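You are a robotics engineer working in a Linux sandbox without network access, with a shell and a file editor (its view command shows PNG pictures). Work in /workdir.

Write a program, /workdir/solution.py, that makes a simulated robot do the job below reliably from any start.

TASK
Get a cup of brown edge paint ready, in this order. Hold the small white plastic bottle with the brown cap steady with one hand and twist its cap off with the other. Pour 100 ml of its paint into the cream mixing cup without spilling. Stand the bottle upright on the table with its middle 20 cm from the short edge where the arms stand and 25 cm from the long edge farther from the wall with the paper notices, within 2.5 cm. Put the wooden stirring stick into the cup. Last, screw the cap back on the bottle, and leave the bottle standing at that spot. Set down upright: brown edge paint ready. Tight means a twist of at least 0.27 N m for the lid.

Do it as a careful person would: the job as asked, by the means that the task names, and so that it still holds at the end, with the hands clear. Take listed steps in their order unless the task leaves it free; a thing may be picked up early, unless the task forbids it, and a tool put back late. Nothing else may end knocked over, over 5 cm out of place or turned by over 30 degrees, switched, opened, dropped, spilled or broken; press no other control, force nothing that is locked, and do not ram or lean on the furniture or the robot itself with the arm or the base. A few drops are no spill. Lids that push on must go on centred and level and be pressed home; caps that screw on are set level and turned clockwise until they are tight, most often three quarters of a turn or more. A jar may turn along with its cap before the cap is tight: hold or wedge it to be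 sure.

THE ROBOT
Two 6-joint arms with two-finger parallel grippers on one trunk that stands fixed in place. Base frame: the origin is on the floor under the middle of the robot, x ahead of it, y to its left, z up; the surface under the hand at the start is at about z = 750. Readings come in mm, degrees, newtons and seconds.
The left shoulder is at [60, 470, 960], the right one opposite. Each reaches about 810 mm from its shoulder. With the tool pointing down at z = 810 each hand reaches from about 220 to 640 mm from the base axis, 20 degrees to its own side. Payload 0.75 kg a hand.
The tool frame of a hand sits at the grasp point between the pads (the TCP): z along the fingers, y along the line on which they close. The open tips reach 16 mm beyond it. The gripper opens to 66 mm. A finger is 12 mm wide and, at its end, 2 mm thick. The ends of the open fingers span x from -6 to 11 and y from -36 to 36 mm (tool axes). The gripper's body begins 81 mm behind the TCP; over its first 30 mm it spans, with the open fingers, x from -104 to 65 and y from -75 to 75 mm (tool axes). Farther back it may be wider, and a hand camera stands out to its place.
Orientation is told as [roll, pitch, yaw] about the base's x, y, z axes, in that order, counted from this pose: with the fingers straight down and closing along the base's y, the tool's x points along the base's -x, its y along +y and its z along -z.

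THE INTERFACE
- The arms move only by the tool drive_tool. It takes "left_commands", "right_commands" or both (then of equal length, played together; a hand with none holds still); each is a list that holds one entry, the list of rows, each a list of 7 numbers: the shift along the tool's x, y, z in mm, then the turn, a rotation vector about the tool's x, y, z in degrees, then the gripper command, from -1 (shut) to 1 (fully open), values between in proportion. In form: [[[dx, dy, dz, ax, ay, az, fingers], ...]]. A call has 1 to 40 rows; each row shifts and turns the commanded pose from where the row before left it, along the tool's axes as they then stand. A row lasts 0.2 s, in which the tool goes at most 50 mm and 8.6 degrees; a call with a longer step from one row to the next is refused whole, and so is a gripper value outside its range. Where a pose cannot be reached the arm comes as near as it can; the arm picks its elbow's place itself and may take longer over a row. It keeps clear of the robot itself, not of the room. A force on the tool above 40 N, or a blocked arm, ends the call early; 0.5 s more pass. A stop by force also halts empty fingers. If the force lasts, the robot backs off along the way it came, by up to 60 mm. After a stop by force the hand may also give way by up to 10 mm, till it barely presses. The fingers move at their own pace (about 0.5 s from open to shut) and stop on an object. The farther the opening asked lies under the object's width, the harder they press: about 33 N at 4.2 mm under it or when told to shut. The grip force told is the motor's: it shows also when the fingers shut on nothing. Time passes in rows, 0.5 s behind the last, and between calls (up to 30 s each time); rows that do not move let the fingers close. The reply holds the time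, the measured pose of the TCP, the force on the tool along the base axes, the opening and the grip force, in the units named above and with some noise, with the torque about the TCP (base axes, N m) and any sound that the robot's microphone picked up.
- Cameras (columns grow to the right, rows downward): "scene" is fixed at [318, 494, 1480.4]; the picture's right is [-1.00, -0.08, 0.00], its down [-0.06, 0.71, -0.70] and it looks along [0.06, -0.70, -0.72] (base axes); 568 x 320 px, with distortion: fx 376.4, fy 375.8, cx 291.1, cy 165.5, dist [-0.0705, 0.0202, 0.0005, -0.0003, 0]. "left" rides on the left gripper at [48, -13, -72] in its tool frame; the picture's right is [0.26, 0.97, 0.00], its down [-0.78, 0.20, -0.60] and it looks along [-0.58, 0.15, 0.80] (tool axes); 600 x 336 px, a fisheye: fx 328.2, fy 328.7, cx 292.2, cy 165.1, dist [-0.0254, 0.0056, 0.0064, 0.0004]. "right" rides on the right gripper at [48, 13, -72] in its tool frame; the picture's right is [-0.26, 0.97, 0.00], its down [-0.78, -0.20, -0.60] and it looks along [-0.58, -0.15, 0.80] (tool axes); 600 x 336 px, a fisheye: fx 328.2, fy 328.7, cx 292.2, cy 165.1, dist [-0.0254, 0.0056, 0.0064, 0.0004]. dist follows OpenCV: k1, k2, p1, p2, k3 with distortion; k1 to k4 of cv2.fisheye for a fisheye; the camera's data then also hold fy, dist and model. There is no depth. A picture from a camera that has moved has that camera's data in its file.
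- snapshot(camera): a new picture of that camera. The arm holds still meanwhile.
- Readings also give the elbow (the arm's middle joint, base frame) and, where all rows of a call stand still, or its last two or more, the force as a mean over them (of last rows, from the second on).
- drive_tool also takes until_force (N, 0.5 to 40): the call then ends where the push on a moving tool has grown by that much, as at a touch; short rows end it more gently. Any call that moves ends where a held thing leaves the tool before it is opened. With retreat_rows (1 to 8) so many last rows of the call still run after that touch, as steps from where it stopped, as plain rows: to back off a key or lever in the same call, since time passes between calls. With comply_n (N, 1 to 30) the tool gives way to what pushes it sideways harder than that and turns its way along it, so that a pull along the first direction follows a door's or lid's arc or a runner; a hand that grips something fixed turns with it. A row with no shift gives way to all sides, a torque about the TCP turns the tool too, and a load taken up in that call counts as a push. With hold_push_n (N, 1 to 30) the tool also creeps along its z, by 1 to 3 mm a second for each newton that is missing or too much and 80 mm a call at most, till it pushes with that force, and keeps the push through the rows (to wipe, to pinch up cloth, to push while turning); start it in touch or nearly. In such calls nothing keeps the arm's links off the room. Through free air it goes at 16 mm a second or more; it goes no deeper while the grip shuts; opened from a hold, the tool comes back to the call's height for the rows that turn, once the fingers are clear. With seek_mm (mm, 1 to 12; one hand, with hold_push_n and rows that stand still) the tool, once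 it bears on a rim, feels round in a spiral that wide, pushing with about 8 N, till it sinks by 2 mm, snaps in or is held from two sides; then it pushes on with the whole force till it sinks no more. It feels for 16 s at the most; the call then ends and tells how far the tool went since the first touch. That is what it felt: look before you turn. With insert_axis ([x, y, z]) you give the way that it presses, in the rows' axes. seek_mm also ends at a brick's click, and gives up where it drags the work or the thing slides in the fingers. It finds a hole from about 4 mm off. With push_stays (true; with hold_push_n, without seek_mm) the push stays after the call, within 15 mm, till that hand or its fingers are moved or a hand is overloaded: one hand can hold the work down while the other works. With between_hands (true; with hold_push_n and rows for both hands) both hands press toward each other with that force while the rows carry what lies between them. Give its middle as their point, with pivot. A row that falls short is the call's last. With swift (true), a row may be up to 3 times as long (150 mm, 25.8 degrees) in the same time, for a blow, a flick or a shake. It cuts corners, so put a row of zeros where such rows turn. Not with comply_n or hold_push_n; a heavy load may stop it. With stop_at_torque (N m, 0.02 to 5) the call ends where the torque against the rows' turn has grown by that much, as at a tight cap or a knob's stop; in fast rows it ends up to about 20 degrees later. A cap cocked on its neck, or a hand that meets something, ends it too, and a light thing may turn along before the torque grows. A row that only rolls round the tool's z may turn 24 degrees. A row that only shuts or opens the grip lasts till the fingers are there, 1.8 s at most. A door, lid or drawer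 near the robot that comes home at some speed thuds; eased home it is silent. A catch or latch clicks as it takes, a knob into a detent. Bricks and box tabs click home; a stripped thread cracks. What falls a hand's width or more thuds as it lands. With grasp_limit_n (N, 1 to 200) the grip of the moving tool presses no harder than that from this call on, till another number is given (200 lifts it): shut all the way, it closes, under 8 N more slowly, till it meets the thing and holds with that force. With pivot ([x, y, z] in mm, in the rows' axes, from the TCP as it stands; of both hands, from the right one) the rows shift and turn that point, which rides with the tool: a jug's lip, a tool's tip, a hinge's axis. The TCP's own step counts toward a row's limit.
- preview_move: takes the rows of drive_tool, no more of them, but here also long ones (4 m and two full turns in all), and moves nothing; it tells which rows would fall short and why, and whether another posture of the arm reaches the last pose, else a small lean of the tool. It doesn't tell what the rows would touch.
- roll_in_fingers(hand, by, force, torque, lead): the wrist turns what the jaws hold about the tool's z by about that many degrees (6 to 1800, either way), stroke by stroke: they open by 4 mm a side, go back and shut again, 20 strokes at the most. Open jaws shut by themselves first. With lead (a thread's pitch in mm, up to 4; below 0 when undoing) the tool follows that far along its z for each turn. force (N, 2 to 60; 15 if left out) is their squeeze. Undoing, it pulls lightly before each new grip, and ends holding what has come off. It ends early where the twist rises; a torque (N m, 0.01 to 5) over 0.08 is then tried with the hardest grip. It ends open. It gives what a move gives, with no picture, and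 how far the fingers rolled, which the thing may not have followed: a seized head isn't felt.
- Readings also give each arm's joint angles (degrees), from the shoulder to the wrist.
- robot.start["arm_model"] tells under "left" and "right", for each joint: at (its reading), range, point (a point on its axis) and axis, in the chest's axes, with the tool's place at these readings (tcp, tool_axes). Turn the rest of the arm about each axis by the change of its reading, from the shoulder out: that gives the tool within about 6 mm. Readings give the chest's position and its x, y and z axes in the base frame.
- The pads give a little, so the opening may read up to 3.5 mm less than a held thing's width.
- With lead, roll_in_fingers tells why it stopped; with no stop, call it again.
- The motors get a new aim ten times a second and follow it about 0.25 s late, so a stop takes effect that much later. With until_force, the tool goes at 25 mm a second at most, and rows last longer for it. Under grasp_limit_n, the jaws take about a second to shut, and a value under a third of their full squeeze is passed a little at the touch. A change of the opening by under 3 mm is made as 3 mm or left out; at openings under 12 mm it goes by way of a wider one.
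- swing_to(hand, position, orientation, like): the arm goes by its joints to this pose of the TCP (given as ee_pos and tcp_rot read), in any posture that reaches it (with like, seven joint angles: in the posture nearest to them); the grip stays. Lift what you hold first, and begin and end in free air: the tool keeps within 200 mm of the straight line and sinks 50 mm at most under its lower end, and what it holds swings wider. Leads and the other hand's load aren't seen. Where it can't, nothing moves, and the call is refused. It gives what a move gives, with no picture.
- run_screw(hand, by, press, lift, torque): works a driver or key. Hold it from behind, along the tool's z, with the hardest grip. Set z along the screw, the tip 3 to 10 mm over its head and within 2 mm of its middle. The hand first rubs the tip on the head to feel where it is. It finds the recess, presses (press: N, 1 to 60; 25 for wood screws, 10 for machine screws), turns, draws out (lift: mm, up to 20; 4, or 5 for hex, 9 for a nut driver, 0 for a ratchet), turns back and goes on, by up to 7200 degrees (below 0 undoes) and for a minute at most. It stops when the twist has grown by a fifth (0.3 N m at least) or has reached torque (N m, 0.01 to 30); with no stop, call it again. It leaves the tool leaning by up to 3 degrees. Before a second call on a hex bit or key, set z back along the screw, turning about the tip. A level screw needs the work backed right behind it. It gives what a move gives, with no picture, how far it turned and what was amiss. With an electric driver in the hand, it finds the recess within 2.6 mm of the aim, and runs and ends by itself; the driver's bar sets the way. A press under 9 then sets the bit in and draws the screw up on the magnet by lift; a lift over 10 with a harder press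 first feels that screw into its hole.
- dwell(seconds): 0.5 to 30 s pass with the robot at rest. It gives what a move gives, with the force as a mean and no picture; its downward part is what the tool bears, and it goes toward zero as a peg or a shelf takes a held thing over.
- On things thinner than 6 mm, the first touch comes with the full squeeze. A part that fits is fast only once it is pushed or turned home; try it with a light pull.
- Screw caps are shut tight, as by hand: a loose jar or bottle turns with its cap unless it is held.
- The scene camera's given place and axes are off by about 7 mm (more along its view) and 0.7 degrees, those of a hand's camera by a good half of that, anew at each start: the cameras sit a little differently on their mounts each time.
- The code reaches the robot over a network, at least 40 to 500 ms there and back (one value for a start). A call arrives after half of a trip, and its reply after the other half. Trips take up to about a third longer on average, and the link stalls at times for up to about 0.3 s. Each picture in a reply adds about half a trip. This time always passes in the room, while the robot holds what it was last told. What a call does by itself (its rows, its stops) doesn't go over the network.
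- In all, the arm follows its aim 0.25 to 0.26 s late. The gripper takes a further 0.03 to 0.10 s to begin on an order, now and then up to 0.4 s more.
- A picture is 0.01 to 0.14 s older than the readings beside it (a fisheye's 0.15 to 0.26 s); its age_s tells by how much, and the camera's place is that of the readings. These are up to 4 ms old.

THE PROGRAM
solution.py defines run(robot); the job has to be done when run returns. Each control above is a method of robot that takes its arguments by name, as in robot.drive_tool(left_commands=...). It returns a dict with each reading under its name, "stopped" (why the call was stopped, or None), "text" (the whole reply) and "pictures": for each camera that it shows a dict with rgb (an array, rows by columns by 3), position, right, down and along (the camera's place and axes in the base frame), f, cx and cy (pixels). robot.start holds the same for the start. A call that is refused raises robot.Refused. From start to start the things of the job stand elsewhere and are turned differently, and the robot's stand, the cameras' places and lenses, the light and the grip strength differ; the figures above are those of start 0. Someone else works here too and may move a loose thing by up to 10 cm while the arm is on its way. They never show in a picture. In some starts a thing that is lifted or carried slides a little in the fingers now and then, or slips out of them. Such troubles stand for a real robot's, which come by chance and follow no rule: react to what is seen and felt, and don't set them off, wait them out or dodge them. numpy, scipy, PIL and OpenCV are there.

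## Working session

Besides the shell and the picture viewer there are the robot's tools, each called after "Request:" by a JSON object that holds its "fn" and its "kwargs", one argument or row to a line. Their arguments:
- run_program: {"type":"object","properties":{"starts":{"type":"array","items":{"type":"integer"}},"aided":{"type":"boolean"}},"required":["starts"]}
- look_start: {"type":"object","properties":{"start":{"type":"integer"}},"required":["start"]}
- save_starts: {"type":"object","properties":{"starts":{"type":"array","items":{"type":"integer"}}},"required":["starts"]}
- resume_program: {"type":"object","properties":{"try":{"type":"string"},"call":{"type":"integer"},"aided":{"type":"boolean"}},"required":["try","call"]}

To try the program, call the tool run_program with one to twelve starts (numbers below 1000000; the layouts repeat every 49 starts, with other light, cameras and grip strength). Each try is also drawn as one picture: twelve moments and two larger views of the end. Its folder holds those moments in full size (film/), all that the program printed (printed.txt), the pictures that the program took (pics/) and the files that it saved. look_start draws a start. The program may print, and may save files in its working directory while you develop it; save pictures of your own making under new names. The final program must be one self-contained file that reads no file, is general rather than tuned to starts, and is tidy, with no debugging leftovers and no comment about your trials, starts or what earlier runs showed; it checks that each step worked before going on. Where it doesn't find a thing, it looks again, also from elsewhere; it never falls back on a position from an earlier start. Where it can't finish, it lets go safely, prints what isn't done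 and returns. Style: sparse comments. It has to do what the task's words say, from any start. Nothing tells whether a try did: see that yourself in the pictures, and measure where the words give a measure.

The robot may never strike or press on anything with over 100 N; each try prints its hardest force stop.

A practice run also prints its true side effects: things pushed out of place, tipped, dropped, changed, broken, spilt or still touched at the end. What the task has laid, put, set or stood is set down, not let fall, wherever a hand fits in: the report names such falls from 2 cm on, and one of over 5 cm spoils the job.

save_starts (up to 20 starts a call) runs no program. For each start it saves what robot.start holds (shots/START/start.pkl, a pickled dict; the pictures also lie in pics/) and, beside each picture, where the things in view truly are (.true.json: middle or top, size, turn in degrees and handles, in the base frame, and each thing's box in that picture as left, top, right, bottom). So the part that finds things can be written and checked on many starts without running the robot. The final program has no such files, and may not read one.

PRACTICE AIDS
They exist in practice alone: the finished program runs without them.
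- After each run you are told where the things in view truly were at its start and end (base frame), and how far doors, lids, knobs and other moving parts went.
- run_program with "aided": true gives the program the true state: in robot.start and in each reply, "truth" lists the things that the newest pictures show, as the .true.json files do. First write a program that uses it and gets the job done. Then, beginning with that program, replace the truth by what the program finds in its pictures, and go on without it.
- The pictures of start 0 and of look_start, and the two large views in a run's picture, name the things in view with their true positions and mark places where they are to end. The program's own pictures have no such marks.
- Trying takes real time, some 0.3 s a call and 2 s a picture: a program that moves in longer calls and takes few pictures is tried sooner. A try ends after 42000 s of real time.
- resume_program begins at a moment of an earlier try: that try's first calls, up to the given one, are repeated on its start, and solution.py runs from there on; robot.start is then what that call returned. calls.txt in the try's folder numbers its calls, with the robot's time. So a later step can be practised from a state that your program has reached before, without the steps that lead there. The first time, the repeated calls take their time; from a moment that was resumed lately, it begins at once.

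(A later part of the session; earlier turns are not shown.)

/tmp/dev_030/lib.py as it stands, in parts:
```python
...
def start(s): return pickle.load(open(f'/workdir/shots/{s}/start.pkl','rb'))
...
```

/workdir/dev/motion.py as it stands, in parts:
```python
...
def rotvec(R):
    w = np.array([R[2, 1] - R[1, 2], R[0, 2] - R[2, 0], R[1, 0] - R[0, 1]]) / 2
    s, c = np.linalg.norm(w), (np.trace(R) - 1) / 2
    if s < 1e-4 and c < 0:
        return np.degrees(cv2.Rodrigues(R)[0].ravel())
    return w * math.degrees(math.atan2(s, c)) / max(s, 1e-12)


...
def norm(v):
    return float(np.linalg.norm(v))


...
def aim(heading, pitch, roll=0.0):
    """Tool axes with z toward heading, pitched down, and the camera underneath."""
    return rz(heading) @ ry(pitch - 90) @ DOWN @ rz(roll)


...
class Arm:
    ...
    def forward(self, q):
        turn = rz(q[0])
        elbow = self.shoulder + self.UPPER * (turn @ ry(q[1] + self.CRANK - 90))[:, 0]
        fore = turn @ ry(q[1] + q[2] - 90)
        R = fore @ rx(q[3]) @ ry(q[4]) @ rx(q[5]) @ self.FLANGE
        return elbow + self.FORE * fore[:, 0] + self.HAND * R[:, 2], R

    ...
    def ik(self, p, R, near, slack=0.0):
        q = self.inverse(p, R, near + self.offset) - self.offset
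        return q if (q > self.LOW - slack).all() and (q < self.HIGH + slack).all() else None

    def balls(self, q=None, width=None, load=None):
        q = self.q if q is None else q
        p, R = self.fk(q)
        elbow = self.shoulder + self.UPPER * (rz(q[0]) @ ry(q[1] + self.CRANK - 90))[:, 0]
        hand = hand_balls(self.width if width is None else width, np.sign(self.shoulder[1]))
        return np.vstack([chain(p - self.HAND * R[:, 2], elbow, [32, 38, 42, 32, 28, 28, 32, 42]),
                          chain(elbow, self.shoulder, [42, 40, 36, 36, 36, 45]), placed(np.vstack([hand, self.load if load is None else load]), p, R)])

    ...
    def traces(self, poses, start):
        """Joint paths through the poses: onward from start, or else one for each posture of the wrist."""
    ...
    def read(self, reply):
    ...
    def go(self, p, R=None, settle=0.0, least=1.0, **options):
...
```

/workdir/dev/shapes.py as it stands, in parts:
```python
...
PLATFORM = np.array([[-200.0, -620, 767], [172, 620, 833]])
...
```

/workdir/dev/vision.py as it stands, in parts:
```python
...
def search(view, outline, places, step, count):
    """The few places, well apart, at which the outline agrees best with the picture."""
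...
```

```bash
cd /workdir; sed -n 75,202p dev/shapes.py; cat dev/mock.py | head -120; cat dev/mockall.sh
```

```text
        edge = lathe.near_arc(16.4, -18.2, 14, DARK_IN, 0.9)
        return join(cap_outline(lathe, CAP_SEAT), edge, body_outline(lathe))
    if high > 0.3 * off:
        neck = join(lathe.near_arc(13.0, 0, 16, DARK_IN), lathe.far_arc(13.7, 0, 12), lathe.walls(14, -15, 14, -1, 3))
    else:
        neck = join(lathe.walls(14, -15, 14, -1, 5), lathe.near_arc(14, 0, 10))
    return join(ring_outline(lathe, close and abs(high) > 0.4 * off), neck, body_outline(lathe))


def cup_outline(lathe):
    return join(lathe.far_arc(35.0, 0, 30), lathe.near_arc(33.5, 0, 20, DARK_IN, 0.9),
                lathe.walls(28, -90, 35, 0, 10), lathe.near_arc(28, -90, 12))


def stick_outline(x, z=TABLE + 3.5):
    along, side = rz(x[2])[:, 0], rz(x[2])[:, 1]
    middle = np.array([x[0], x[1], z])
    return join(*[segment(middle + s * 7 * side - 66 * along, middle + s * 7 * side + 66 * along, -s * side, 16, ANY) for s in (1, -1)],
                *[segment(middle + s * 75 * along - 3 * side, middle + s * 75 * along + 3 * side, -s * along, 4, ANY) for s in (1, -1)])


def corner_points(x):
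    """The table's corner, and a point on its long and on its short edge."""
    return np.array([x[0], x[1], TABLE]) + [0 * UP, 220 * rz(x[2])[:, 0], -220 * rz(x[3])[:, 1]]


def corner_outline(x):
    corner, *ends = corner_points(x)
    return join(*[segment(corner + (end - corner) / 22, end, unit(other - corner), 40, LIGHT_IN) for end, other in (ends, ends[::-1])])


FINGER_EDGES = (((6.5, 0.2, 16.4), (-0.4, 0.2, 16.5), 8), ((-2.5, 0.47, 13.9), (-19.84, 5.18, -35), 20),
                ((8.77, 3.31, 14), (15.65, 17.78, -20), 20))
FINGER = np.array([(-2, 0, 17), (8, 0, 17), (9, 4, 17), (-21, 4.5, -35), (17, 19, -20), (22, 30, -50), (-30, 30, -55), (-30, 7, -55)])


def calibrate_mount(picture, p, R, width):
    """A hand camera's true place and axes in the tool frame, from the edges of the fingers."""
    view = View(picture, None)
    P, T, inner, kinds = join(*[segment(np.add(a, [0, width / 2, 0]) * [1, s, 1], np.add(b, [0, width / 2, 0]) * [1, s, 1], 0, n, DARK_IN)
                                for s in (1, -1) for a, b, n in FINGER_EDGES])
    inner = np.sign(P * [0, 1, 0]) * (width / 2 + 3) + [3, 0, 0]
    P, T, inner = P @ R.T + p, T @ R.T, inner @ R.T + p
    uv = view.project(P)
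    normal = unit(view.project(P + 0.1 * T) - uv)[:, ::-1] * [1, -1]
    normal *= 2 * np.sign(((uv - view.project(inner)) * normal).sum(1))[:, None]
    grey = cv2.GaussianBlur(np.log(view.rgb.mean(-1) + 15), (0, 0), 1.2)
    shifts = grid(0, [15] * 3, 1.25)
    shifts = shifts[np.linalg.norm(shifts, axis=1) < 16]
    uv = view.project(P - shifts[:, None])
    best = np.clip(view.sample(uv + normal, grey) - view.sample(uv - normal, grey), -0.1, 0.4).mean(1).argmax()

    def outline(x):
        return (P - view.eye - x[:3]) @ rot(x[3:]) + view.eye, T, (inner - view.eye - x[:3]) @ rot(x[3:]) + view.eye, kinds

    x = fit(view, outline, [*shifts[best], 0, 0, 0], [8, 8, 8, 0.5, 0.5, 0.5], (6, 4, 3, 3), np.zeros(6), 8.0).x
    return (view.eye + x[:3] - p) @ R, view.R @ rot(-x[3:]) @ R


Sighting = collections.namedtuple("Sighting", "place axis share spread")


def find_round(view, outline, places, step, axis, check):
    """Where a round thing's outline fits best, or None."""
    best = None
    sigma = [20, 20, np.ptp(places[:, 2]) / 2 + (4.0 if view.fisheye else 0.3), *[2.5 if view.fisheye else 0.5] * 2]
    for place in search(view, lambda P: outline(Lathe(P, axis, view.eye)), places, step, 5):
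        pixels, sight = step * view.f[0] / norm(place - view.eye), Lathe(place, axis, view.eye).sight
        x, _, share, spread = fit(view, lambda x: outline(Lathe(x[:3], lean(axis, x[3:]), view.eye, sight)), [*place, 0, 0],
                                  sigma, (max(3, round(1.5 * pixels)), 3, 2, 2))
        if share > (best.share if best else 0.5) and check(Lathe(x[:3], lean(axis, x[3:]), view.eye)):
            best = Sighting(x[:3], lean(axis, x[3:]), share, spread)
    return best


def is_brown(colour, white):
    r, g, b = colour / white
    return bool(g < 0.7 and r > max(1.05 * g, g + 0.022, 0.96 * b) and g > 0.8 * b)


def find_bottle(view, places, step, capped, axis=UP):
    def check(lathe):
        white = view.colour(lathe.arc(23, -35, -1, 1, 9)[0])
        if capped:
            return any(is_brown(view.colour(lathe.arc(r, CAP_SEAT + h, -1, 1, 9)[0]), white) for r, h in ((16.5, 2), (10, 8)))
        return not view.colour(lathe.near_arc(15.8, -17.6, 9, share=0.7)[0]).mean() > 0.93 * white.mean()

    return find_round(view, lambda lathe: bottle_outline(lathe, capped), places, step, axis, check)


def find_cap(view, places, step):
    def check(lathe):
        return is_brown(view.colour(lathe.arc(9, 8, 0, 6, 9)[0]), view.colour(lathe.arc(45, -8, 0, 6, 15)[0]))

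    return find_round(view, lambda lathe: join(cap_outline(lathe), lathe.near_arc(16.4, -8, 18, DARK_IN)), places, step, UP, check)


def find_cup(view, places, step):
    def check(lathe):
        wall = view.colour(lathe.far_arc(32, -10, 12)[0])
        return bool(wall.mean() > 0.3 * np.percentile(view.rgb, 95) and wall.max() < 1.6 * wall.min())

    return find_round(view, cup_outline, places, step, UP, check)


def slid(x, point, axis):
    """A held thing's point and axis after a shift and a turn in the plane of the pads, and a little give across it."""
    turn = ry(x[2]) @ rz(x[4])
    return turn @ point + [x[0], x[3], x[1]], turn @ axis


def find_slide(view, outline):
    """The slide at which a held thing's outline fits best, or None."""
    grain, fits = view.grain(2.5), []
    for turn in (-12, -6, 0, 6, 12):
        starts = sorted(itertools.product(range(-8, 25, 3), range(-15, 16, 3), [turn], [0], [0]), key=lambda x: -agreement(view, grain, *outline(x)[:2]))
        fits += [fit(view, outline, x, [6, 6, 4, 1, 2], (8, 5, 3, 2)) for x in (*starts[:3], [0, 0, turn / 2, 0, 0])]
    best = max(fits, key=lambda found: found.share - 0.005 * norm(found.x) + 0.01 * min(found.x[0], 0))
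    find_slide.last = best.x, best.share  #D
    return best.x if best.share > 0.55 else None


def held_bottle_outline(lathe):
    """The bottle as a hand's camera sees it from close by and from below."""
    wall, cone = lathe.limb(28, -46), lathe.limb(27.6, -43, -0.58)
    return join(lathe.walls(28, -120, 28, -47, 16), lathe.arc(27.6, -43, cone, wall, 6), lathe.arc(27.6, -43, -cone, -wall, 6),
                lathe.walls(27.4, -42, 15.4, -22, 5), lathe.near_arc(16.4, -17, 20, DARK_IN))

PARTS=['motion','body','vision','shapes','plan','job','steps','finish']; exec(open('/workdir/dev/env.py').read())
import time,traceback
NOTES=[]
def note(*a): NOTES.append(a)
class Fake:
    def __init__(s,n): s.start=start(n); s.T=truth(n)
def put(self,q): self.q=np.array(q,float); self.p,self.R=self.fk(self.q)
def fplay(self,path,**o): self.cmd=np.array(path[-1]); put(self,self.goal)
Arm.play=fplay
def ffollow(self,points,**o):
    self.goal=np.array(points[-1],float); self.cmd=self.goal.copy(); put(self,self.goal)
    low=0
    if self.holds=='bottle' and (self.R@self.up)[2]>.99: low=898-(self.p+self.R@self.mouth)[2]
    elif self.p[2]<790: low=max(750-(self.p+self.R@[x,0,16.5])[2] for x in(-2,8))
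    if low>0: put(self,self.inverse(self.p+low*UP,self.R,self.q+self.offset)-self.offset)
Arm.follow=ffollow; Arm.call=lambda *a,**k:None; Arm.settle=lambda *a,**k:None
def frelax(s): s.goal=s.q.copy()
Arm.relax=frelax
def fgrip(s,o,**k): s.fingers=o/33-1; s.width=o if o else (13 if s.width<33 and s.p[2]<800 else 31.9 if s.name=='right' else 51)
Arm.grip=fgrip
find_stick.share=0,0
class M(Job):
    def look(s,camera):
        v=View(s.robot.start['pictures'][camera],camera); return v
    def spot_bottle(s,*a): s.mouth=s.mouth if s.mouth is not None else s.m0.copy(); return True
    def spot_cup(s,*a): s.cup=s.c0.copy() if s.cup is None else s.cup; return Sighting(s.cup,UP,1,None)
    def spot_stick(s,*a): s.stick=s.s0.copy(); return True
    def spot_cap(s,*a): return True
    def bottle_slid(s): return False
    def let_go(s,arm):
        if arm.holds=='stick': s.s0=np.r_[(arm.p+arm.R@(arm.tip-75*arm.along))[:2],bearing(arm.R@arm.along)]; note('plan','c FETCH',0,0,0)
        Job.let_go(s,arm)
    def sight_bottle(s,arm,reach): return True
    def cap_in_hand(s): pass
    def rake(s,path,draw):
        note('plan','the RAKE',0,0,0); s.travel(s.left,path[0]); s.left.follow(path); s.s0=s.s0-draw*(1-12/norm(draw))
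    def shift_cup(s,arm,path,shift): s.travel(arm,path[0]); arm.follow(path); s.cup=s.cup+shift
    def sight_handle(s,v): return True
    def cup_moved(s,v=None):
        if getattr(s,'late',None) is not None and not s.capped: s.cup,s.late=s.late,None; return True
        return False
    def tighten(s): s.right.follow([s.right.goal+[0,0,0,0,0,260]]); return True
    def find_table(s):
        c=np.r_[s.t0[:2],750]; h=s.t0[2]
        for corner,heading,distance in((np.array([230,130,750.]),0,330),(c,h,210)):
            poses=s.viewpoints(s.left, corner + rz(heading) @ [25, -35, 0], [distance], [89], [0], ((0, -0.17), (0, 0.1)))
            s.peer(s.left, poses, corner_outline([*corner[:2], heading, heading])[0])
        s.known['table'][:]=s.t0
    def pour(s):
        R,rim=s.bring_to_cup(); [s.tilt_to(R,t) for t in(50,100,0)]
def setup(n,seed=0,moved=0):
    r=Fake(n); j=M(r); T=r.T; rng=np.random.default_rng(seed*100+n)
    j.jit=rng.normal(0,3,(3,3))*[1,1,0]*(seed>0)+0.
    if seed:
        for a in j.arms.values(): a.offset=rng.normal(0,1,6)*Estimate.HAND[:6]; put(a,a.q)
    j.m0=np.r_[T['brown paint bottle']['centre'][:2],898.]+j.jit[0]; j.c0=np.r_[T['mixing cup']['centre'][:2],840.]+j.jit[1]
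    t=T.get('steel table',dict(top=[880,-170,750],yaw=-90)); h=t['yaw']+90; c=np.array(t['top'])+rz(h)@[-630,380,0]; j.t0=np.r_[c[:2],h]
    t=T['stirring stick']; j.s0=np.r_[t['centre'][:2],t['yaw']]+j.jit[2]*[1,1,.5]; j.known['table'][:]=j.t0
    while moved==3:
        s=j.s0+rz(rng.uniform(0,360))[:,0]*rng.uniform(40,100); P=stick_outline(s)[0]
        if j.on_table(P,5,400).all() and min(np.linalg.norm((P-x)[:,:2],axis=1).min() for x in(j.m0,j.c0,j.spot()))>40: j.s0=s; break
    late,c00=moved==4,j.c0.copy(); moved=2 if late else moved
    while moved in(1,2):
        d=rz(rng.uniform(0,360))[:,0]*rng.uniform(40,100); m,c=(j.m0+d,j.c0) if moved==1 else (j.m0,j.c0+d)
        j.known['table'][:]=j.t0; j.spot_stick()
        if norm((m-c)[:2])>85 and j.on_table((m,c)[moved-1],45,400) and (moved==1 or norm((c-j.spot())[:2])>75) and min(np.linalg.norm((stick_outline(j.stick)[0]-x)[:,:2],axis=1).min() for x in((m,c)[moved-1],))>40: j.m0,j.c0=m,c; break
    if late: j.late,j.c0=j.c0,c00
    return j
STEPS='survey make_room uncap pour stand_bottle put_stick_in screw_cap leave'.split()
def short(a):
    if a[0]=='cup shift': return f'CUP {a[1]} {a[2]} {a[4][:2].round()}'
    if a[0]=='TROUBLE' and 'Stuck' not in a[1]: return a[1]
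    if a[0]=='plan': return f'{"CARRY" if a[1][:2]=="ca" else a[1].split()[-1]}:{a[2]}/{a[4]}' if a[1]!='look' and (a[2]>60 or 'RAKE' in a[1] or a[4]<12 or a[1][0]=='c') else ''
    return f'P:{a[2]},{a[3]}/{a[4]}{a[5]}' if a[0]=='pour way' else ''
if __name__=='__main__':
  seed,moved=([int(a) for a in sys.argv[2:]]+[0,0])[:2]
  for n in eval(sys.argv[1]):
    NOTES.clear(); t0=time.time(); err=''
    try:
        j=setup(n,seed,moved)
        for step in STEPS:
            if not j.attempt(getattr(j,step)): raise Stuck('gave up')
        if seed==9: j.left.holds=None; j.give_up()
    except Stuck as e: err=f'FAIL {step}: {e} {j.mouth[:2].round()} {j.cup[:2].round()} {j.spot()[:2].round()}'
    except Exception: err=traceback.format_exc()
    print(n,err,round(time.time()-t0),'|',' '.join(filter(None,map(short,NOTES))),flush=True)
# usage: mockall.sh "seeds" [moved]
cd /workdir; export OMP_NUM_THREADS=1
for s in $1; do python dev/mock.py "range(0,49,2)" $s $2 > /tmp/m_${s}_0.txt & python dev/mock.py "range(1,49,2)" $s $2 > /tmp/m_${s}_1.txt; wait; echo seed $s; cat /tmp/m_${s}_?.txt | awk '/^[a-z_]+: /{if(!m)m=$0; n++; next} {if(n||/FAIL/) print substr($0,1,150), "<<", n, m; n=0; m=""}'; done
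```

```bash
cd /workdir; cat > solution.py <<'E'
import json
def run(robot):
    s=robot.start
    print(s['text'])
    for k,v in s.items():
        if k not in('pictures','text','arm_model','truth'): print(k,v)
    for rows in ([[0,0,0,0,0,0,0.8]], [[0,0,-8,0,0,0,0.8]]*4, [[0,0,8,0,0,0,0.8]],[[5,0,0,0,0,0,0.8]]*3,[[-5,0,0,0,0,0,0.8]]*3,[[0,5,0,0,0,0,0.8]]*3,[[0,-5,0,0,0,0,0.8]]*3):
        try: print(rows[0],len(rows),robot.preview_move(left_commands=[rows])['text'][:700])
        except Exception as e: print('ERR',e)
E
```

```text
(no output)
```

Request:
{"fn": "resume_program", "kwargs": {
  "try": "046_start24536",
  "call": 216,
  "aided": true
}}

```text
start 24536: the program ran to its end; ended at 278 s after 7 calls; force stops 0; side effects: brown bottle/cap is still touched; stir stick is still touched; picture: runs/047_start24536/film.png
truly, at the start (base frame, mm): brown paint bottle middle [414.0, -121.0, 824.0], turned 23.0 degrees; mixing cup middle [492.0, 25.0, 795.0], turned 36.0 degrees; steel table top [880.0, -270.0, 750.0], turned -90.0 degrees; stirring stick middle [296.0, -141.0, 752.0], turned 51.0 degrees; lid middle [414.0, -121.0, 893.0], turned 23.0 degrees; leather tab middle [296.0, -336.0, 751.0], turned -66.0 degrees; leather tab middle [274.0, -343.0, 751.0], turned -88.0 degrees; leather tab middle [320.0, -347.0, 751.0], turned -68.0 degrees; leather tab middle [388.0, -323.0, 751.0], turned -40.0 degrees; leather tab middle [397.0, -336.0, 753.0], turned -79.0 degrees; leather tab middle [420.0, -325.0, 752.0], turned 75.0 degrees; leather tab middle [432.0, -320.0, 754.0], turned 33.0 degrees; leather tab middle [449.0, -274.0, 751.0], turned -45.0 degrees; leather tab middle [415.0, -348.0, 751.0], turned -96.0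 degrees; leather tab middle [428.0, -367.0, 761.0], turned 74.0 degrees; leather tab middle [391.0, -395.0, 758.0], turned 54.0 degrees
truly, at the end (base frame, mm): brown paint bottle middle [450.0, -144.0, 824.0], turned 31.0 degrees; mixing cup middle [492.0, 25.0, 795.0], turned 36.0 degrees; stirring stick middle [281.0, -127.0, 752.0], turned 51.0 degrees; lid middle [225.0, -444.0, 1000.0], turned 49.0 degrees; leather tab middle [296.0, -336.0, 751.0], turned -66.0 degrees; leather tab middle [274.0, -343.0, 751.0], turned -88.0 degrees; leather tab middle [388.0, -323.0, 751.0], turned -40.0 degrees; leather tab middle [449.0, -274.0, 751.0], turned -45.0 degrees; leather tab middle [320.0, -347.0, 751.0], turned -68.0 degrees; pink paint box flap middle [314.0, -502.0, 807.0], turned to -0.0 degrees (shut 0.0, open 115.0); leather tab middle [397.0, -336.0, 753.0], turned -79.0 degrees; leather tab middle [420.0, -325.0, 752.0], turned 75.0 degrees; leather tab middle [432.0, -320.0, 754.0], turned 33.0 degrees; leather tab middle [415.0, -348.0, 751.0], turned -96.0 degrees; leather tab middle [469.0, -308.0, 758.0], turned 1.0 degrees; leather tab middle [458.0, -322.0, 752.0], turned 15.0 degrees
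truly, parts that move: pink paint box flap turns from 0 (shut) to 115 (open) degrees: -0 at the start, -0 to -0 on the way, -0 at the end; pink box roller turns from 0 (shut) to 360 (open) degrees: 0 at the start, 0 to 0 on the way, 0 at the end
, 192.9, 1074.0]
left hand out of reach, approached as far as the arm can: row 11 (row 11: the arm would meet the robot's body; short by 4.0 mm and 0.0 degrees)
right_ee_pos: [223.8, -440.6, 1006.4]
right_tcp_rot: [6.8, 0.7, -80.2]
right_ft_force: [2.0, 1.3, -0.9]
right_torque: [0.01, -0.01, -0.03]
right_grip_width: 31.8
right_gripper_force: 31.4
right_joint angles: [9.1, -42.1, 0.0, 135.5, 0.8, 79.8, 89.2]
right_elbow: [-95.0, -494.8, 1223.0]
left joints allow a turn about the tool's z of: [0.0, -10.0]
chest position: [-0.0, 0.0, 960.0]
chest axes: [[1.0, 0.0, 0.0], [0.0, 1.0, 0.0], [0.0, 0.0, 1.0]]
stopped None
clock 277.6
left_ee_pos [278.6, -142.4, 773.4]
left_tcp_rot [2.1, -38.7, -43.0]
left_ft_force [7.9, -26.1, -2.4]
left_torque [0.14, 0.02, 0.28]
left_grip_width 59.6
left_gripper_force 0.0
left_joint angles [77.1, 56.9, 0.0, 62.0, -40.6, 35.7, 63.1]
left_elbow [122.9, 192.9, 1074.0]
left hand out of reach, approached as far as the arm can row 11 (row 11: the arm would meet the robot's body; short by 4.0 mm and 0.0 degrees)
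right_ee_pos [223.8, -440.6, 1006.4]
right_tcp_rot [6.8, 0.7, -80.2]
right_ft_force [2.0, 1.3, -0.9]
right_torque [0.01, -0.01, -0.03]
right_grip_width 31.8
right_gripper_force 31.4
right_joint angles [9.1, -42.1, 0.0, 135.5, 0.8, 79.8, 89.2]
right_elbow [-95.0, -494.8, 1223.0]
left joints allow a turn about the tool's z of [0.0, -10.0]
chest position [-0.0, 0.0, 960.0]
chest axes [[1.0, 0.0, 0.0], [0.0, 1.0, 0.0], [0.0, 0.0, 1.0]]
[0, 0, 0, 0, 0, 0, 0.8] 1 every row is in reach
[0, 0, -8, 0, 0, 0, 0.8] 4 left hand would fall short: row 2, 3, 4 (row 2: the arm would meet the robot's body; short by 7.0 mm and 0.0 degrees; no clear posture reaches the last pose from here; it does with the tool turned by [-8.0, 8.0, -10.0] degrees about the base axes)
[0, 0, 8, 0, 0, 0, 0.8] 1 every row is in reach
[5, 0, 0, 0, 0, 0, 0.8] 3 left hand would fall short: row 1, 2, 3 (row 1: the arm would meet the robot's body; short by 5.0 mm and 0.0 degrees; no clear posture reaches the last pose from here; it does with the tool turned by [-8.0, 8.0, -10.0] degrees about the base axes)
[-5, 0, 0, 0, 0, 0, 0.8] 3 every row is in reach
[0, 5, 0, 0, 0, 0, 0.8] 3 every row is in reach
[0, -5, 0, 0, 0, 0, 0.8] 3 left hand would fall short: row 1, 2, 3 (row 1: the arm would meet the robot's body; short by 5.0 mm and 0.0 degrees; no clear posture reaches the last pose from here; it does with the tool turned by [-8.0, 8.0, -10.0] degrees about the base axes)
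```

```bash
cd /workdir; cat dev/env.py; cat > dev/q27.py <<'E'
PARTS=['motion','body','vision','shapes','plan']; exec(open('/workdir/dev/env.py').read())
class F: start=start(36)
a=Arm(F,'left')
q=np.delete(np.array([77.1, 56.9, 0.0, 62.0, -40.6, 35.7, 63.1]),2)*a.sign
p,R=a.forward(q); print(p,R)
b=a.balls(q,60)
out=np.maximum(np.maximum(PLATFORM[0]-b[:,:3],b[:,:3]-PLATFORM[1]),0)
for x,g in zip(b,np.linalg.norm(out,axis=1)-b[:,3]): print(x.round(),round(g))
E
python dev/q27.py; ls runs/047_start24536 runs/047_start24536/film
```

```text
import sys; sys.path.insert(0,'/workdir/dev')
exec(''.join(open(f'/workdir/dev/{n}.py').read() for n in PARTS))
import pickle,glob,os
from lib import start,draw,truth
from mos import mos
np.set_printoptions(precision=2,suppress=True,linewidth=200)
def note(*a): pass
def pose(o,n):
    r=o[n+'_tcp_rot']; return np.array(o[n+'_ee_pos']),rz(r[2])@ry(r[1])@rx(r[0])@DOWN
def rundir(run): return (glob.glob(f'/workdir/runs/{run}') or glob.glob(f'/workdir/runs/{run}*'))[0]
def loadlog(run):
    d=rundir(run); log=pickle.load(open(d+'/log.pkl','rb'))
    if isinstance(log,list): return dict(enumerate(log))
    for c in('scene','left','right'):
        fs=sorted(glob.glob(f'{d}/pics/*_{c}.png'),key=lambda f:int(os.path.basename(f).split('_')[0]))
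        ps=[o['pictures'][c] for i,(n,k,o) in sorted(log.items()) if c in o['pictures']]
        for p,f in zip(ps[::-1],fs[::-1]): p['rgb']=cv2.imread(f)[:,:,::-1]
    return log
def views(run,first=None):
    log=loadlog(run); st=(loadlog(first) if first else log)[0][2]
    cal={n:calibrate_mount(st['pictures'][n],*pose(st,n),st[n+'_grip_width'])[:2] for n in('left','right')}; cal['scene']=((0,0,0),(0,0,0))
    out={}; last=st
    for i,(n,k,o) in sorted(log.items()):
        if 'left_ee_pos' in o: last=o
        for c in o['pictures'] if n=='snapshot' else ['scene'] if i==0 and not first else []:
            v=View(o['pictures'][c],*cal[c]); v.i=i; v.cam=c; v.last=last; v.truth={t['name']:t for t in o.get('truth',[])}; out[i]=v
            if c!='scene':
                v.p,v.H=pose(last,c); v.w=last[c+'_grip_width']
                for sg in(1,-1): v.hide_hull(((FINGER+[0,v.w/2,0])*[1,sg,1])@v.H.T+v.p)
    return out
def zoom(v,pts,c=None,half=75,k=4,extra=None,txt=''):
    c=np.nanmean(pts,0) if c is None else c; x0=np.round(c-half).astype(int)
    im=cv2.warpAffine(v.rgb.astype(np.uint8)[:,:,::-1].copy(),np.array([[k,0,-(x0[0]-.5)*k-.5],[0,k,-(x0[1]-.5)*k-.5]],float),(int(2*half*k),)*2,flags=cv2.INTER_CUBIC)
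    draw(im,pts-x0,k)
    if extra is not None: draw(im,extra-x0,k,(0,255,0))
    cv2.putText(im,txt,(4,16),0,.5,(255,0,0),2)
    return im
def full(v,red=None,green=None,k=1,txt=''):
    im=cv2.resize(v.rgb.astype(np.uint8)[:,:,::-1].copy(),None,fx=k,fy=k,interpolation=cv2.INTER_CUBIC)
    if red is not None and len(red): draw(im,v.project(red),k)
    if green is not None and len(green): draw(im,v.project(green),k,(0,255,0))
    cv2.putText(im,f'{v.i} {txt}',(4,16),0,.5,(255,0,0),2)
    return im
[ 278.26 -142.79  772.5 ] [[-0.57  0.66  0.48]
 [ 0.53  0.75 -0.4 ]
 [-0.62  0.03 -0.78]]
[182. -63. 929.  32.] 64
[174. -26. 949.  38.] 78
[165.  10. 970.  42.] 95
[157.  47. 991.  32.] 126
[ 149.   83. 1011.   28.] 150
[ 140.  120. 1032.   28.] 171
[ 132.  157. 1053.   32.] 188
[ 123.  193. 1074.   42.] 199
[ 123.  193. 1074.   42.] 199
[ 111.  249. 1051.   40.] 178
[  98.  304. 1028.   36.] 159
[  85.  359. 1005.   36.] 136
[ 73. 415. 983.  36.] 114
[ 60. 470. 960.  45.] 82
[ 198. -151.  839.   23.] 3
[ 215. -132.  839.   23.] 21
[ 236. -108.  840.   23.] 42
[258. -84. 841.  23.] 63
[275. -65. 842.  23.] 80
[ 228. -101.  854.   35.] 25
[ 275. -145.  910.   33.] 95
[ 253. -125.  891.   20.] 80
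[200. -92. 801.  16.] 12
[209. -85. 886.  32.] 32
[187. -67. 921.  32.] 57
[ 303. -122.  763.    6.] 126
[ 300. -116.  771.    8.] 119
[ 293. -105.  778.    9.] 112
[286. -94. 786.  11.] 103
[277. -80. 796.  14.] 91
[271. -72. 812.  14.] 85
[ 299. -111.  784.    9.] 118
[ 298. -105.  798.   11.] 115
[296. -97. 816.  14.] 110
[287. -87. 829.  14.] 101
[ 261. -169.  761.    6.] 83
[ 254. -167.  769.    8.] 74
[ 243. -162.  776.    9.] 62
[ 230. -157.  783.   11.] 47
[ 215. -150.  794.   14.] 29
[ 206. -146.  809.   14.] 20
[ 248. -167.  782.    9.] 67
[ 242. -167.  796.   11.] 59
[ 233. -167.  814.   14.] 47
[ 222. -160.  826.   14.] 36
runs/047_start24536:
calls.txt
film
film.png
printed.txt
solution.py

runs/047_start24536/film:
00_0s.png
01_24s.png
02_40s.png
03_59s.png
04_75s.png
05_92s.png
06_117s.png
07_137s.png
08_174s.png
09_203s.png
10_241s.png
11_278s.png
```

View /workdir/runs/047_start24536/film.png

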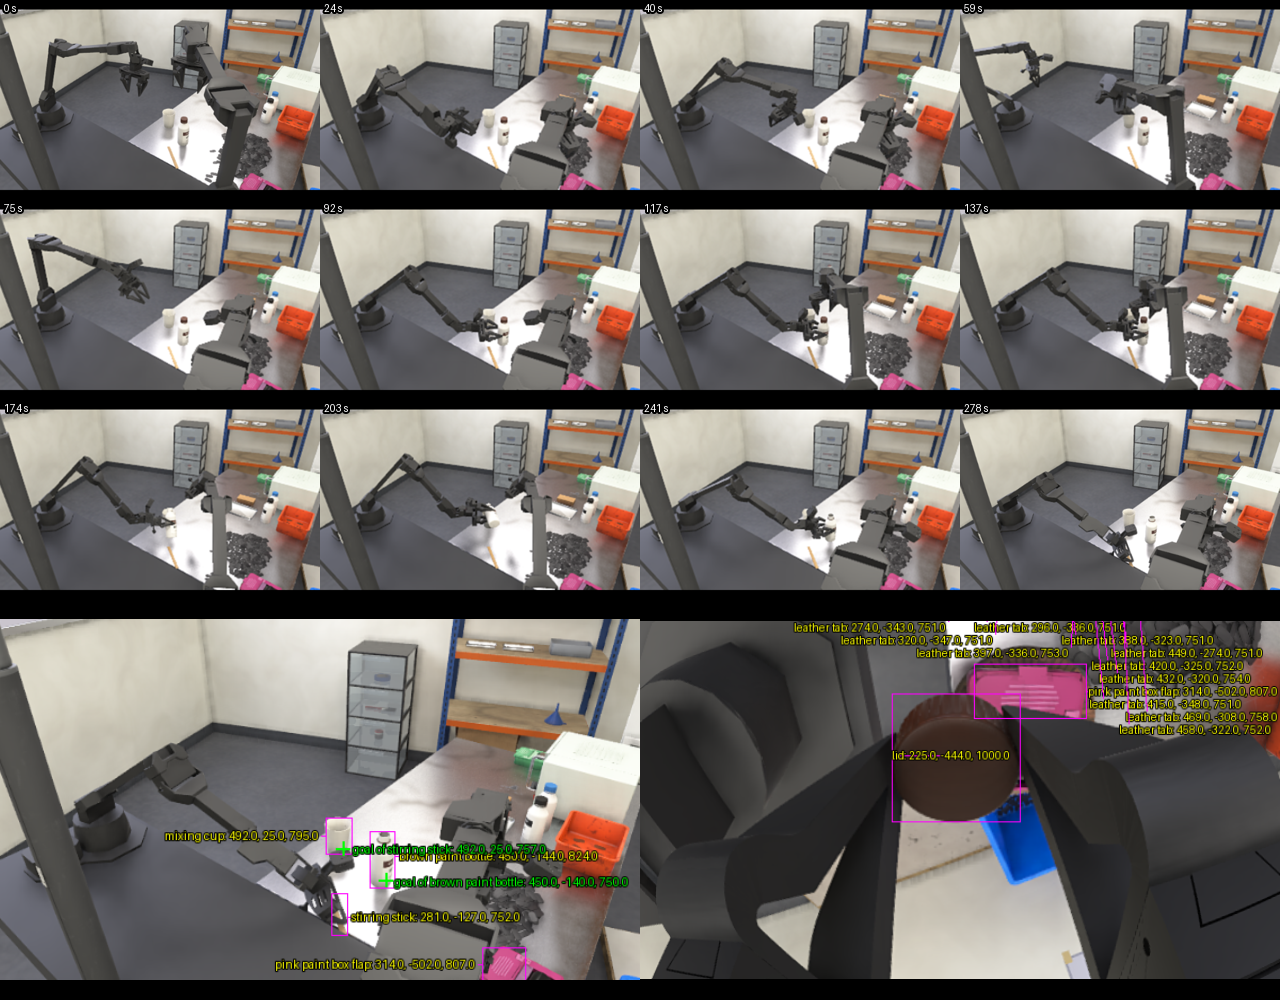

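```bash
cd /workdir; cat dev/{motion,body}.py > solution.py; cat >> solution.py <<'E'

import re,pickle
def note(*a): pass
def run(robot):
    a,b=Arm(robot,'left'),Arm(robot,'right'); a.other=b; b.other=a; a.fingers=0.8
    print(a.go(a.p+[25,0,8],speed=6,least=0),a.p,a.force)
    print(a.go(a.p+[10,40,110],speed=10,least=0),a.p,a.force)
    rng=np.random.default_rng(0); out=[]; n=0
    while len(out)<70 and n<20000:
        n+=1
        R=aim(rng.uniform(-180,180),rng.uniform(45,90),rng.choice([0,180])); y=rng.uniform(-150,200); z=rng.choice([765,765,790,830])
        poses=[(np.array([x,y,z]),R) for x in np.arange(340,185,-5.)]
        q0=a.ik(poses[0][0]+[0,0,90],R,a.goal)
        if q0 is None or q0[4]<15 or abs(q0[5]-a.goal[5])>170 or abs(q0[3]-a.goal[3])>100: continue
        path=next(a.traces(poses,q0),None)
        if not path or min(q[4] for q in path)<10: continue
        way=list(np.linspace(a.cmd,q0,7)[1:])+path
        rows=[]; last=a.cmd
        for q in way:
            (p,R0),(p1,R1)=a.forward(last),a.forward(q); rows.append([*map(float,R0.T@(p1-p)),*map(float,rotvec(R0.T@R1)),0.8]); last=q
        try: t=robot.preview_move(left_commands=[rows])['text']
        except Exception as e: t='ERR '+str(e)
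        out.append((way,t))
    pickle.dump(out,open('guard.pkl','wb'))
E
```

```text
(no output)
```

Request:
{"fn": "resume_program", "kwargs": {
  "try": "046_start24536",
  "call": 216
}}

```text
start 24536: the program ran to its end; ended at 291 s after 72 calls; force stops 0; side effects: brown bottle/cap is still touched; picture: runs/048_start24536/film.png
truly, at the start (base frame, mm): brown paint bottle middle [414.0, -121.0, 824.0], turned 23.0 degrees; mixing cup middle [492.0, 25.0, 795.0], turned 36.0 degrees; steel table top [880.0, -270.0, 750.0], turned -90.0 degrees; stirring stick middle [296.0, -141.0, 752.0], turned 51.0 degrees; lid middle [414.0, -121.0, 893.0], turned 23.0 degrees; leather tab middle [296.0, -336.0, 751.0], turned -66.0 degrees; leather tab middle [274.0, -343.0, 751.0], turned -88.0 degrees; leather tab middle [320.0, -347.0, 751.0], turned -68.0 degrees; leather tab middle [388.0, -323.0, 751.0], turned -40.0 degrees; leather tab middle [397.0, -336.0, 753.0], turned -79.0 degrees; leather tab middle [420.0, -325.0, 752.0], turned 75.0 degrees; leather tab middle [432.0, -320.0, 754.0], turned 33.0 degrees; leather tab middle [449.0, -274.0, 751.0], turned -45.0 degrees; leather tab middle [415.0, -348.0, 751.0], turned -96.0 degrees; leather tab middle [428.0, -367.0, 761.0], turned 74.0 degrees; leather tab middle [391.0, -395.0, 758.0], turned 54.0 degrees
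truly, at the end (base frame, mm): brown paint bottle middle [450.0, -144.0, 824.0], turned 31.0 degrees; mixing cup middle [492.0, 25.0, 795.0], turned 36.0 degrees; stirring stick middle [280.0, -127.0, 752.0], turned 51.0 degrees; lid middle [225.0, -444.0, 1001.0], turned 49.0 degrees; pink paint box flap middle [314.0, -502.0, 807.0], turned to -0.0 degrees (shut 0.0, open 115.0); edge paint box middle [310.0, -544.0, 788.0], turned -95.0 degrees; pink box roller middle [308.0, -574.0, 794.0], turned to 0.0 degrees (shut 0.0, open 360.0); leather tab middle [290.0, -418.0, 751.0], turned -58.0 degrees; leather tab middle [449.0, -274.0, 751.0], turned -45.0 degrees; leather tab middle [296.0, -336.0, 751.0], turned -66.0 degrees; leather tab middle [388.0, -323.0, 751.0], turned -40.0 degrees; leather tab middle [274.0, -343.0, 751.0], turned -88.0 degrees; round bamboo stand middle [324.0, -549.0, 759.0], turned -90.0 degrees; leather tab middle [320.0, -347.0, 751.0], turned -68.0 degrees; leather tab middle [371.0, -425.0, 760.0], turned -30.0 degrees; leather tab middle [420.0, -325.0, 752.0], turned 75.0 degrees
truly, parts that move: pink paint box flap turns from 0 (shut) to 115 (open) degrees: -0 at the start, -0 to -0 on the way, -0 at the end; pink box roller turns from 0 (shut) to 360 (open) degrees: 0 at the start, 0 to 0 on the way, 0 at the end
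None [ 295.6 -140.8  778. ] [-6.8 23.9  3.9]
None [300.7 -99.  886.5] [  5.5 -21.5  -5.1]
```

```bash
cd /workdir; cat > dev/q28.py <<'E'
PARTS=['motion','body','vision','shapes','plan']; exec(open('/workdir/dev/env.py').read())
import re
class F: start=start(36)
a=Arm(F,'left')
def gaps(q):
    b=a.balls(q,60); out=np.maximum(np.maximum(PLATFORM[0]-b[:,:3],b[:,:3]-PLATFORM[1]),0); g=np.linalg.norm(out,axis=1)-b[:,3]; return g,b
res=[]
for way,t in pickle.load(open('/workdir/runs/048_start24536/guard.pkl','rb')):
    m=re.search(r'\(row (\d+): (.*?); short by ([\d.]+)',t)
    if not m:
        g,b=gaps(way[-1]); res.append((g.argmin(),g.min(),'none')); continue
    k=int(m[1]); 
    if 'body' not in m[2] or k<8: print('skip',m[0]); continue
    f=1-min(float(m[3])/5,1)
    g,b=gaps(way[k-2]+f*(way[k-1]-way[k-2])); res.append((g.argmin(),g.min(),b[g.argmin()].round(),m[3],a.forward(way[k-1])[1][0].round(2)))
for r in sorted(res,key=lambda r:r[:2]): print(*r[:1],round(r[1],1),*r[2:])
E
python dev/q28.py
```

```text
skip (row 7: the arm would meet the robot's body; short by 56.0
14 -3.4 [186.   2. 847.  23.] 8.0 [-0.23  0.97 -0.08]
14 0.9 [195.  98. 839.  23.] 7.0 [-0.14  0.99 -0.08]
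14 4.2 [199. 115. 838.  23.] 3.0 [0.13 0.99 0.08]
14 5.7 [200.  64. 840.  23.] 4.0 [0.29 0.94 0.17]
14 5.8 [201. 130. 834.  23.] 4.0 [0.17 0.98 0.13]
18 -3.5 [183. 183. 849.  23.] 6.0 [ 0.29 -0.95  0.08]
18 -1.1 [184. 227. 851.  23.] 8.0 [-0.32 -0.95 -0.05]
20 -16.1 [154. -99. 850.  33.] 5.0 [0.82 0.54 0.2 ]
20 -10.3 none
20 -4.5 [200. -87. 840.  33.] 7.0 [0.78 0.43 0.46]
20 -4.4 [129.  -2. 862.  33.] 6.0 [0.97 0.19 0.12]
20 -3.3 [201.  -9. 839.  33.] 3.0 [0.88 0.38 0.3 ]
20 1.6 [121. -48. 868.  33.] 6.0 [0.91 0.28 0.29]
20 7.9 [213.  74. 825.  33.] 6.0 [ 0.89 -0.15  0.43]
20 10.8 [216. 128. 802.  33.] 5.0 [ 0.67 -0.56  0.49]
20 11.5 [216. -36. 789.  33.] 5.0 [0.57 0.64 0.51]
22 -14.0 [159.  36. 835.  16.] 7.0 [-0.99 -0.05  0.16]
22 -8.7 [178.  -1. 837.  16.] 6.0 [-0.85  0.51  0.11]
22 -7.9 [180. -27. 833.  16.] 4.0 [-0.98  0.    0.2 ]
22 -6.0 [172.   8. 843.  16.] 6.0 [-0.93  0.37  0.03]
22 -2.8 [176.  68. 845.  16.] 8.0 [-0.83 -0.47  0.32]
22 -1.5 [185.  96. 840.  16.] 6.0 [-0.77  0.63  0.07]
22 0.5 [184. 111. 844.  16.] 4.0 [-0.92 -0.4   0.01]
22 2.8 [191.  80. 797.  16.] 3.0 [-0.76 -0.32  0.56]
22 3.1 [191. 101. 804.  16.] 6.0 [-0.82  0.23  0.52]
22 3.4 [191. -55. 838.  16.] 5.0 [-0.58  0.76  0.29]
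22 3.8 [192. 190. 808.  16.] 3.0 [-0.59  0.55  0.59]
26 2.5 [183. 114. 830.   8.] 5.0 [-0.44 -0.89 -0.15]
26 4.3 [185. 213. 830.   8.] 7.0 [-0.73 -0.66 -0.16]
27 -1.1 [180.  85. 835.   9.] 5.0 [-0.27 -0.94  0.2 ]
27 -0.7 [179. 213. 837.   9.] 4.0 [-0.66 -0.66  0.35]
27 9.8 [188.  94. 843.   9.] 5.0 [-0.98 -0.04 -0.18]
29 -1.5 [184. -17. 837.  14.] 7.0 [-0.65 -0.75 -0.14]
29 1.6 [187.  82. 837.  14.] 6.0 [-0.6  -0.71 -0.38]
29 5.0 [191. 134. 812.  14.] 4.0 [-0.85 -0.47 -0.24]
29 5.4 [191.  43. 838.  14.] 8.0 [-0.76 -0.5  -0.42]
30 3.8 [189.  29. 836.  14.] 3.0 [-0.39 -0.9   0.21]
31 -1.5 none
33 2.5 [188. 118. 836.  14.] 5.0 [ 0.04 -1.   -0.02]
36 7.7 [188.  96. 830.   8.] 5.0 [-0.64  0.71 -0.28]
36 11.1 [192. 109. 830.   8.] 4.0 [-0.94  0.12 -0.33]
37 0.6 [181. -60. 835.   9.] 5.0 [-0.05  1.    0.03]
37 4.5 [183. -62. 841.   9.] 7.0 [-0.99  0.09  0.09]
37 6.2 [183. 102. 844.   9.] 4.0 [-0.43  0.89 -0.11]
39 -4.5 [181. -69. 830.  14.] 8.0 [-0.9   0.4   0.17]
39 -0.3 [185. 102. 835.  14.] 6.0 [-0.39  0.92 -0.03]
39 -0.3 [185. 156. 838.  14.] 6.0 [-0.37  0.92 -0.12]
39 3.5 [190.  48. 812.  14.] 8.0 [-0.53  0.77 -0.36]
39 4.0 [190. 112. 813.  14.] 5.0 [-0.82  0.39 -0.43]
39 5.3 [191. 164. 813.  14.] 4.0 [-0.68  0.68 -0.28]
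39 7.0 [193.  82. 836.  14.] 7.0 [-0.54  0.7  -0.47]
39 7.7 [194.  -5. 811.  14.] 4.0 [-0.59  0.8  -0.08]
39 8.1 [194.  94. 812.  14.] 5.0 [-0.64  0.76 -0.15]
40 3.2 [189. -57. 830.  14.] 7.0 [-0.34  0.91  0.25]
41 2.1 [178. 159. 842.   9.] 7.0 [ 0.59  0.8  -0.01]
41 2.2 [179. 129. 842.   9.] 3.0 [0.49 0.87 0.02]
41 2.9 [180.  32. 842.   9.] 7.0 [ 0.41  0.91 -0.01]
41 3.3 [180.  37. 842.   9.] 3.0 [0.73 0.69 0.  ]
41 4.1 [181. 219. 842.   9.] 5.0 [ 0.63  0.77 -0.15]
41 6.3 none
43 2.1 [188. 105. 836.  14.] 5.0 [ 0.11  0.99 -0.02]
43 2.1 [188. 169. 832.  14.] 8.0 [0.9  0.42 0.12]
43 3.7 [190. 165. 835.  14.] 6.0 [ 0.72  0.7  -0.04]
43 5.8 [192.  23. 828.  14.] 5.0 [0.33 0.94 0.11]
43 6.2 [192. -18. 829.  14.] 6.0 [0.38 0.92 0.11]
43 6.9 [193.  -2. 829.  14.] 4.0 [0.63 0.76 0.16]
43 7.9 [194.  30. 811.  14.] 7.0 [ 0.9   0.38 -0.2 ]
43 8.7 [195.   4. 810.  14.] 6.0 [ 0.91  0.4  -0.12]
43 9.3 [195. 101. 811.  14.] 6.0 [ 0.74  0.64 -0.22]
```

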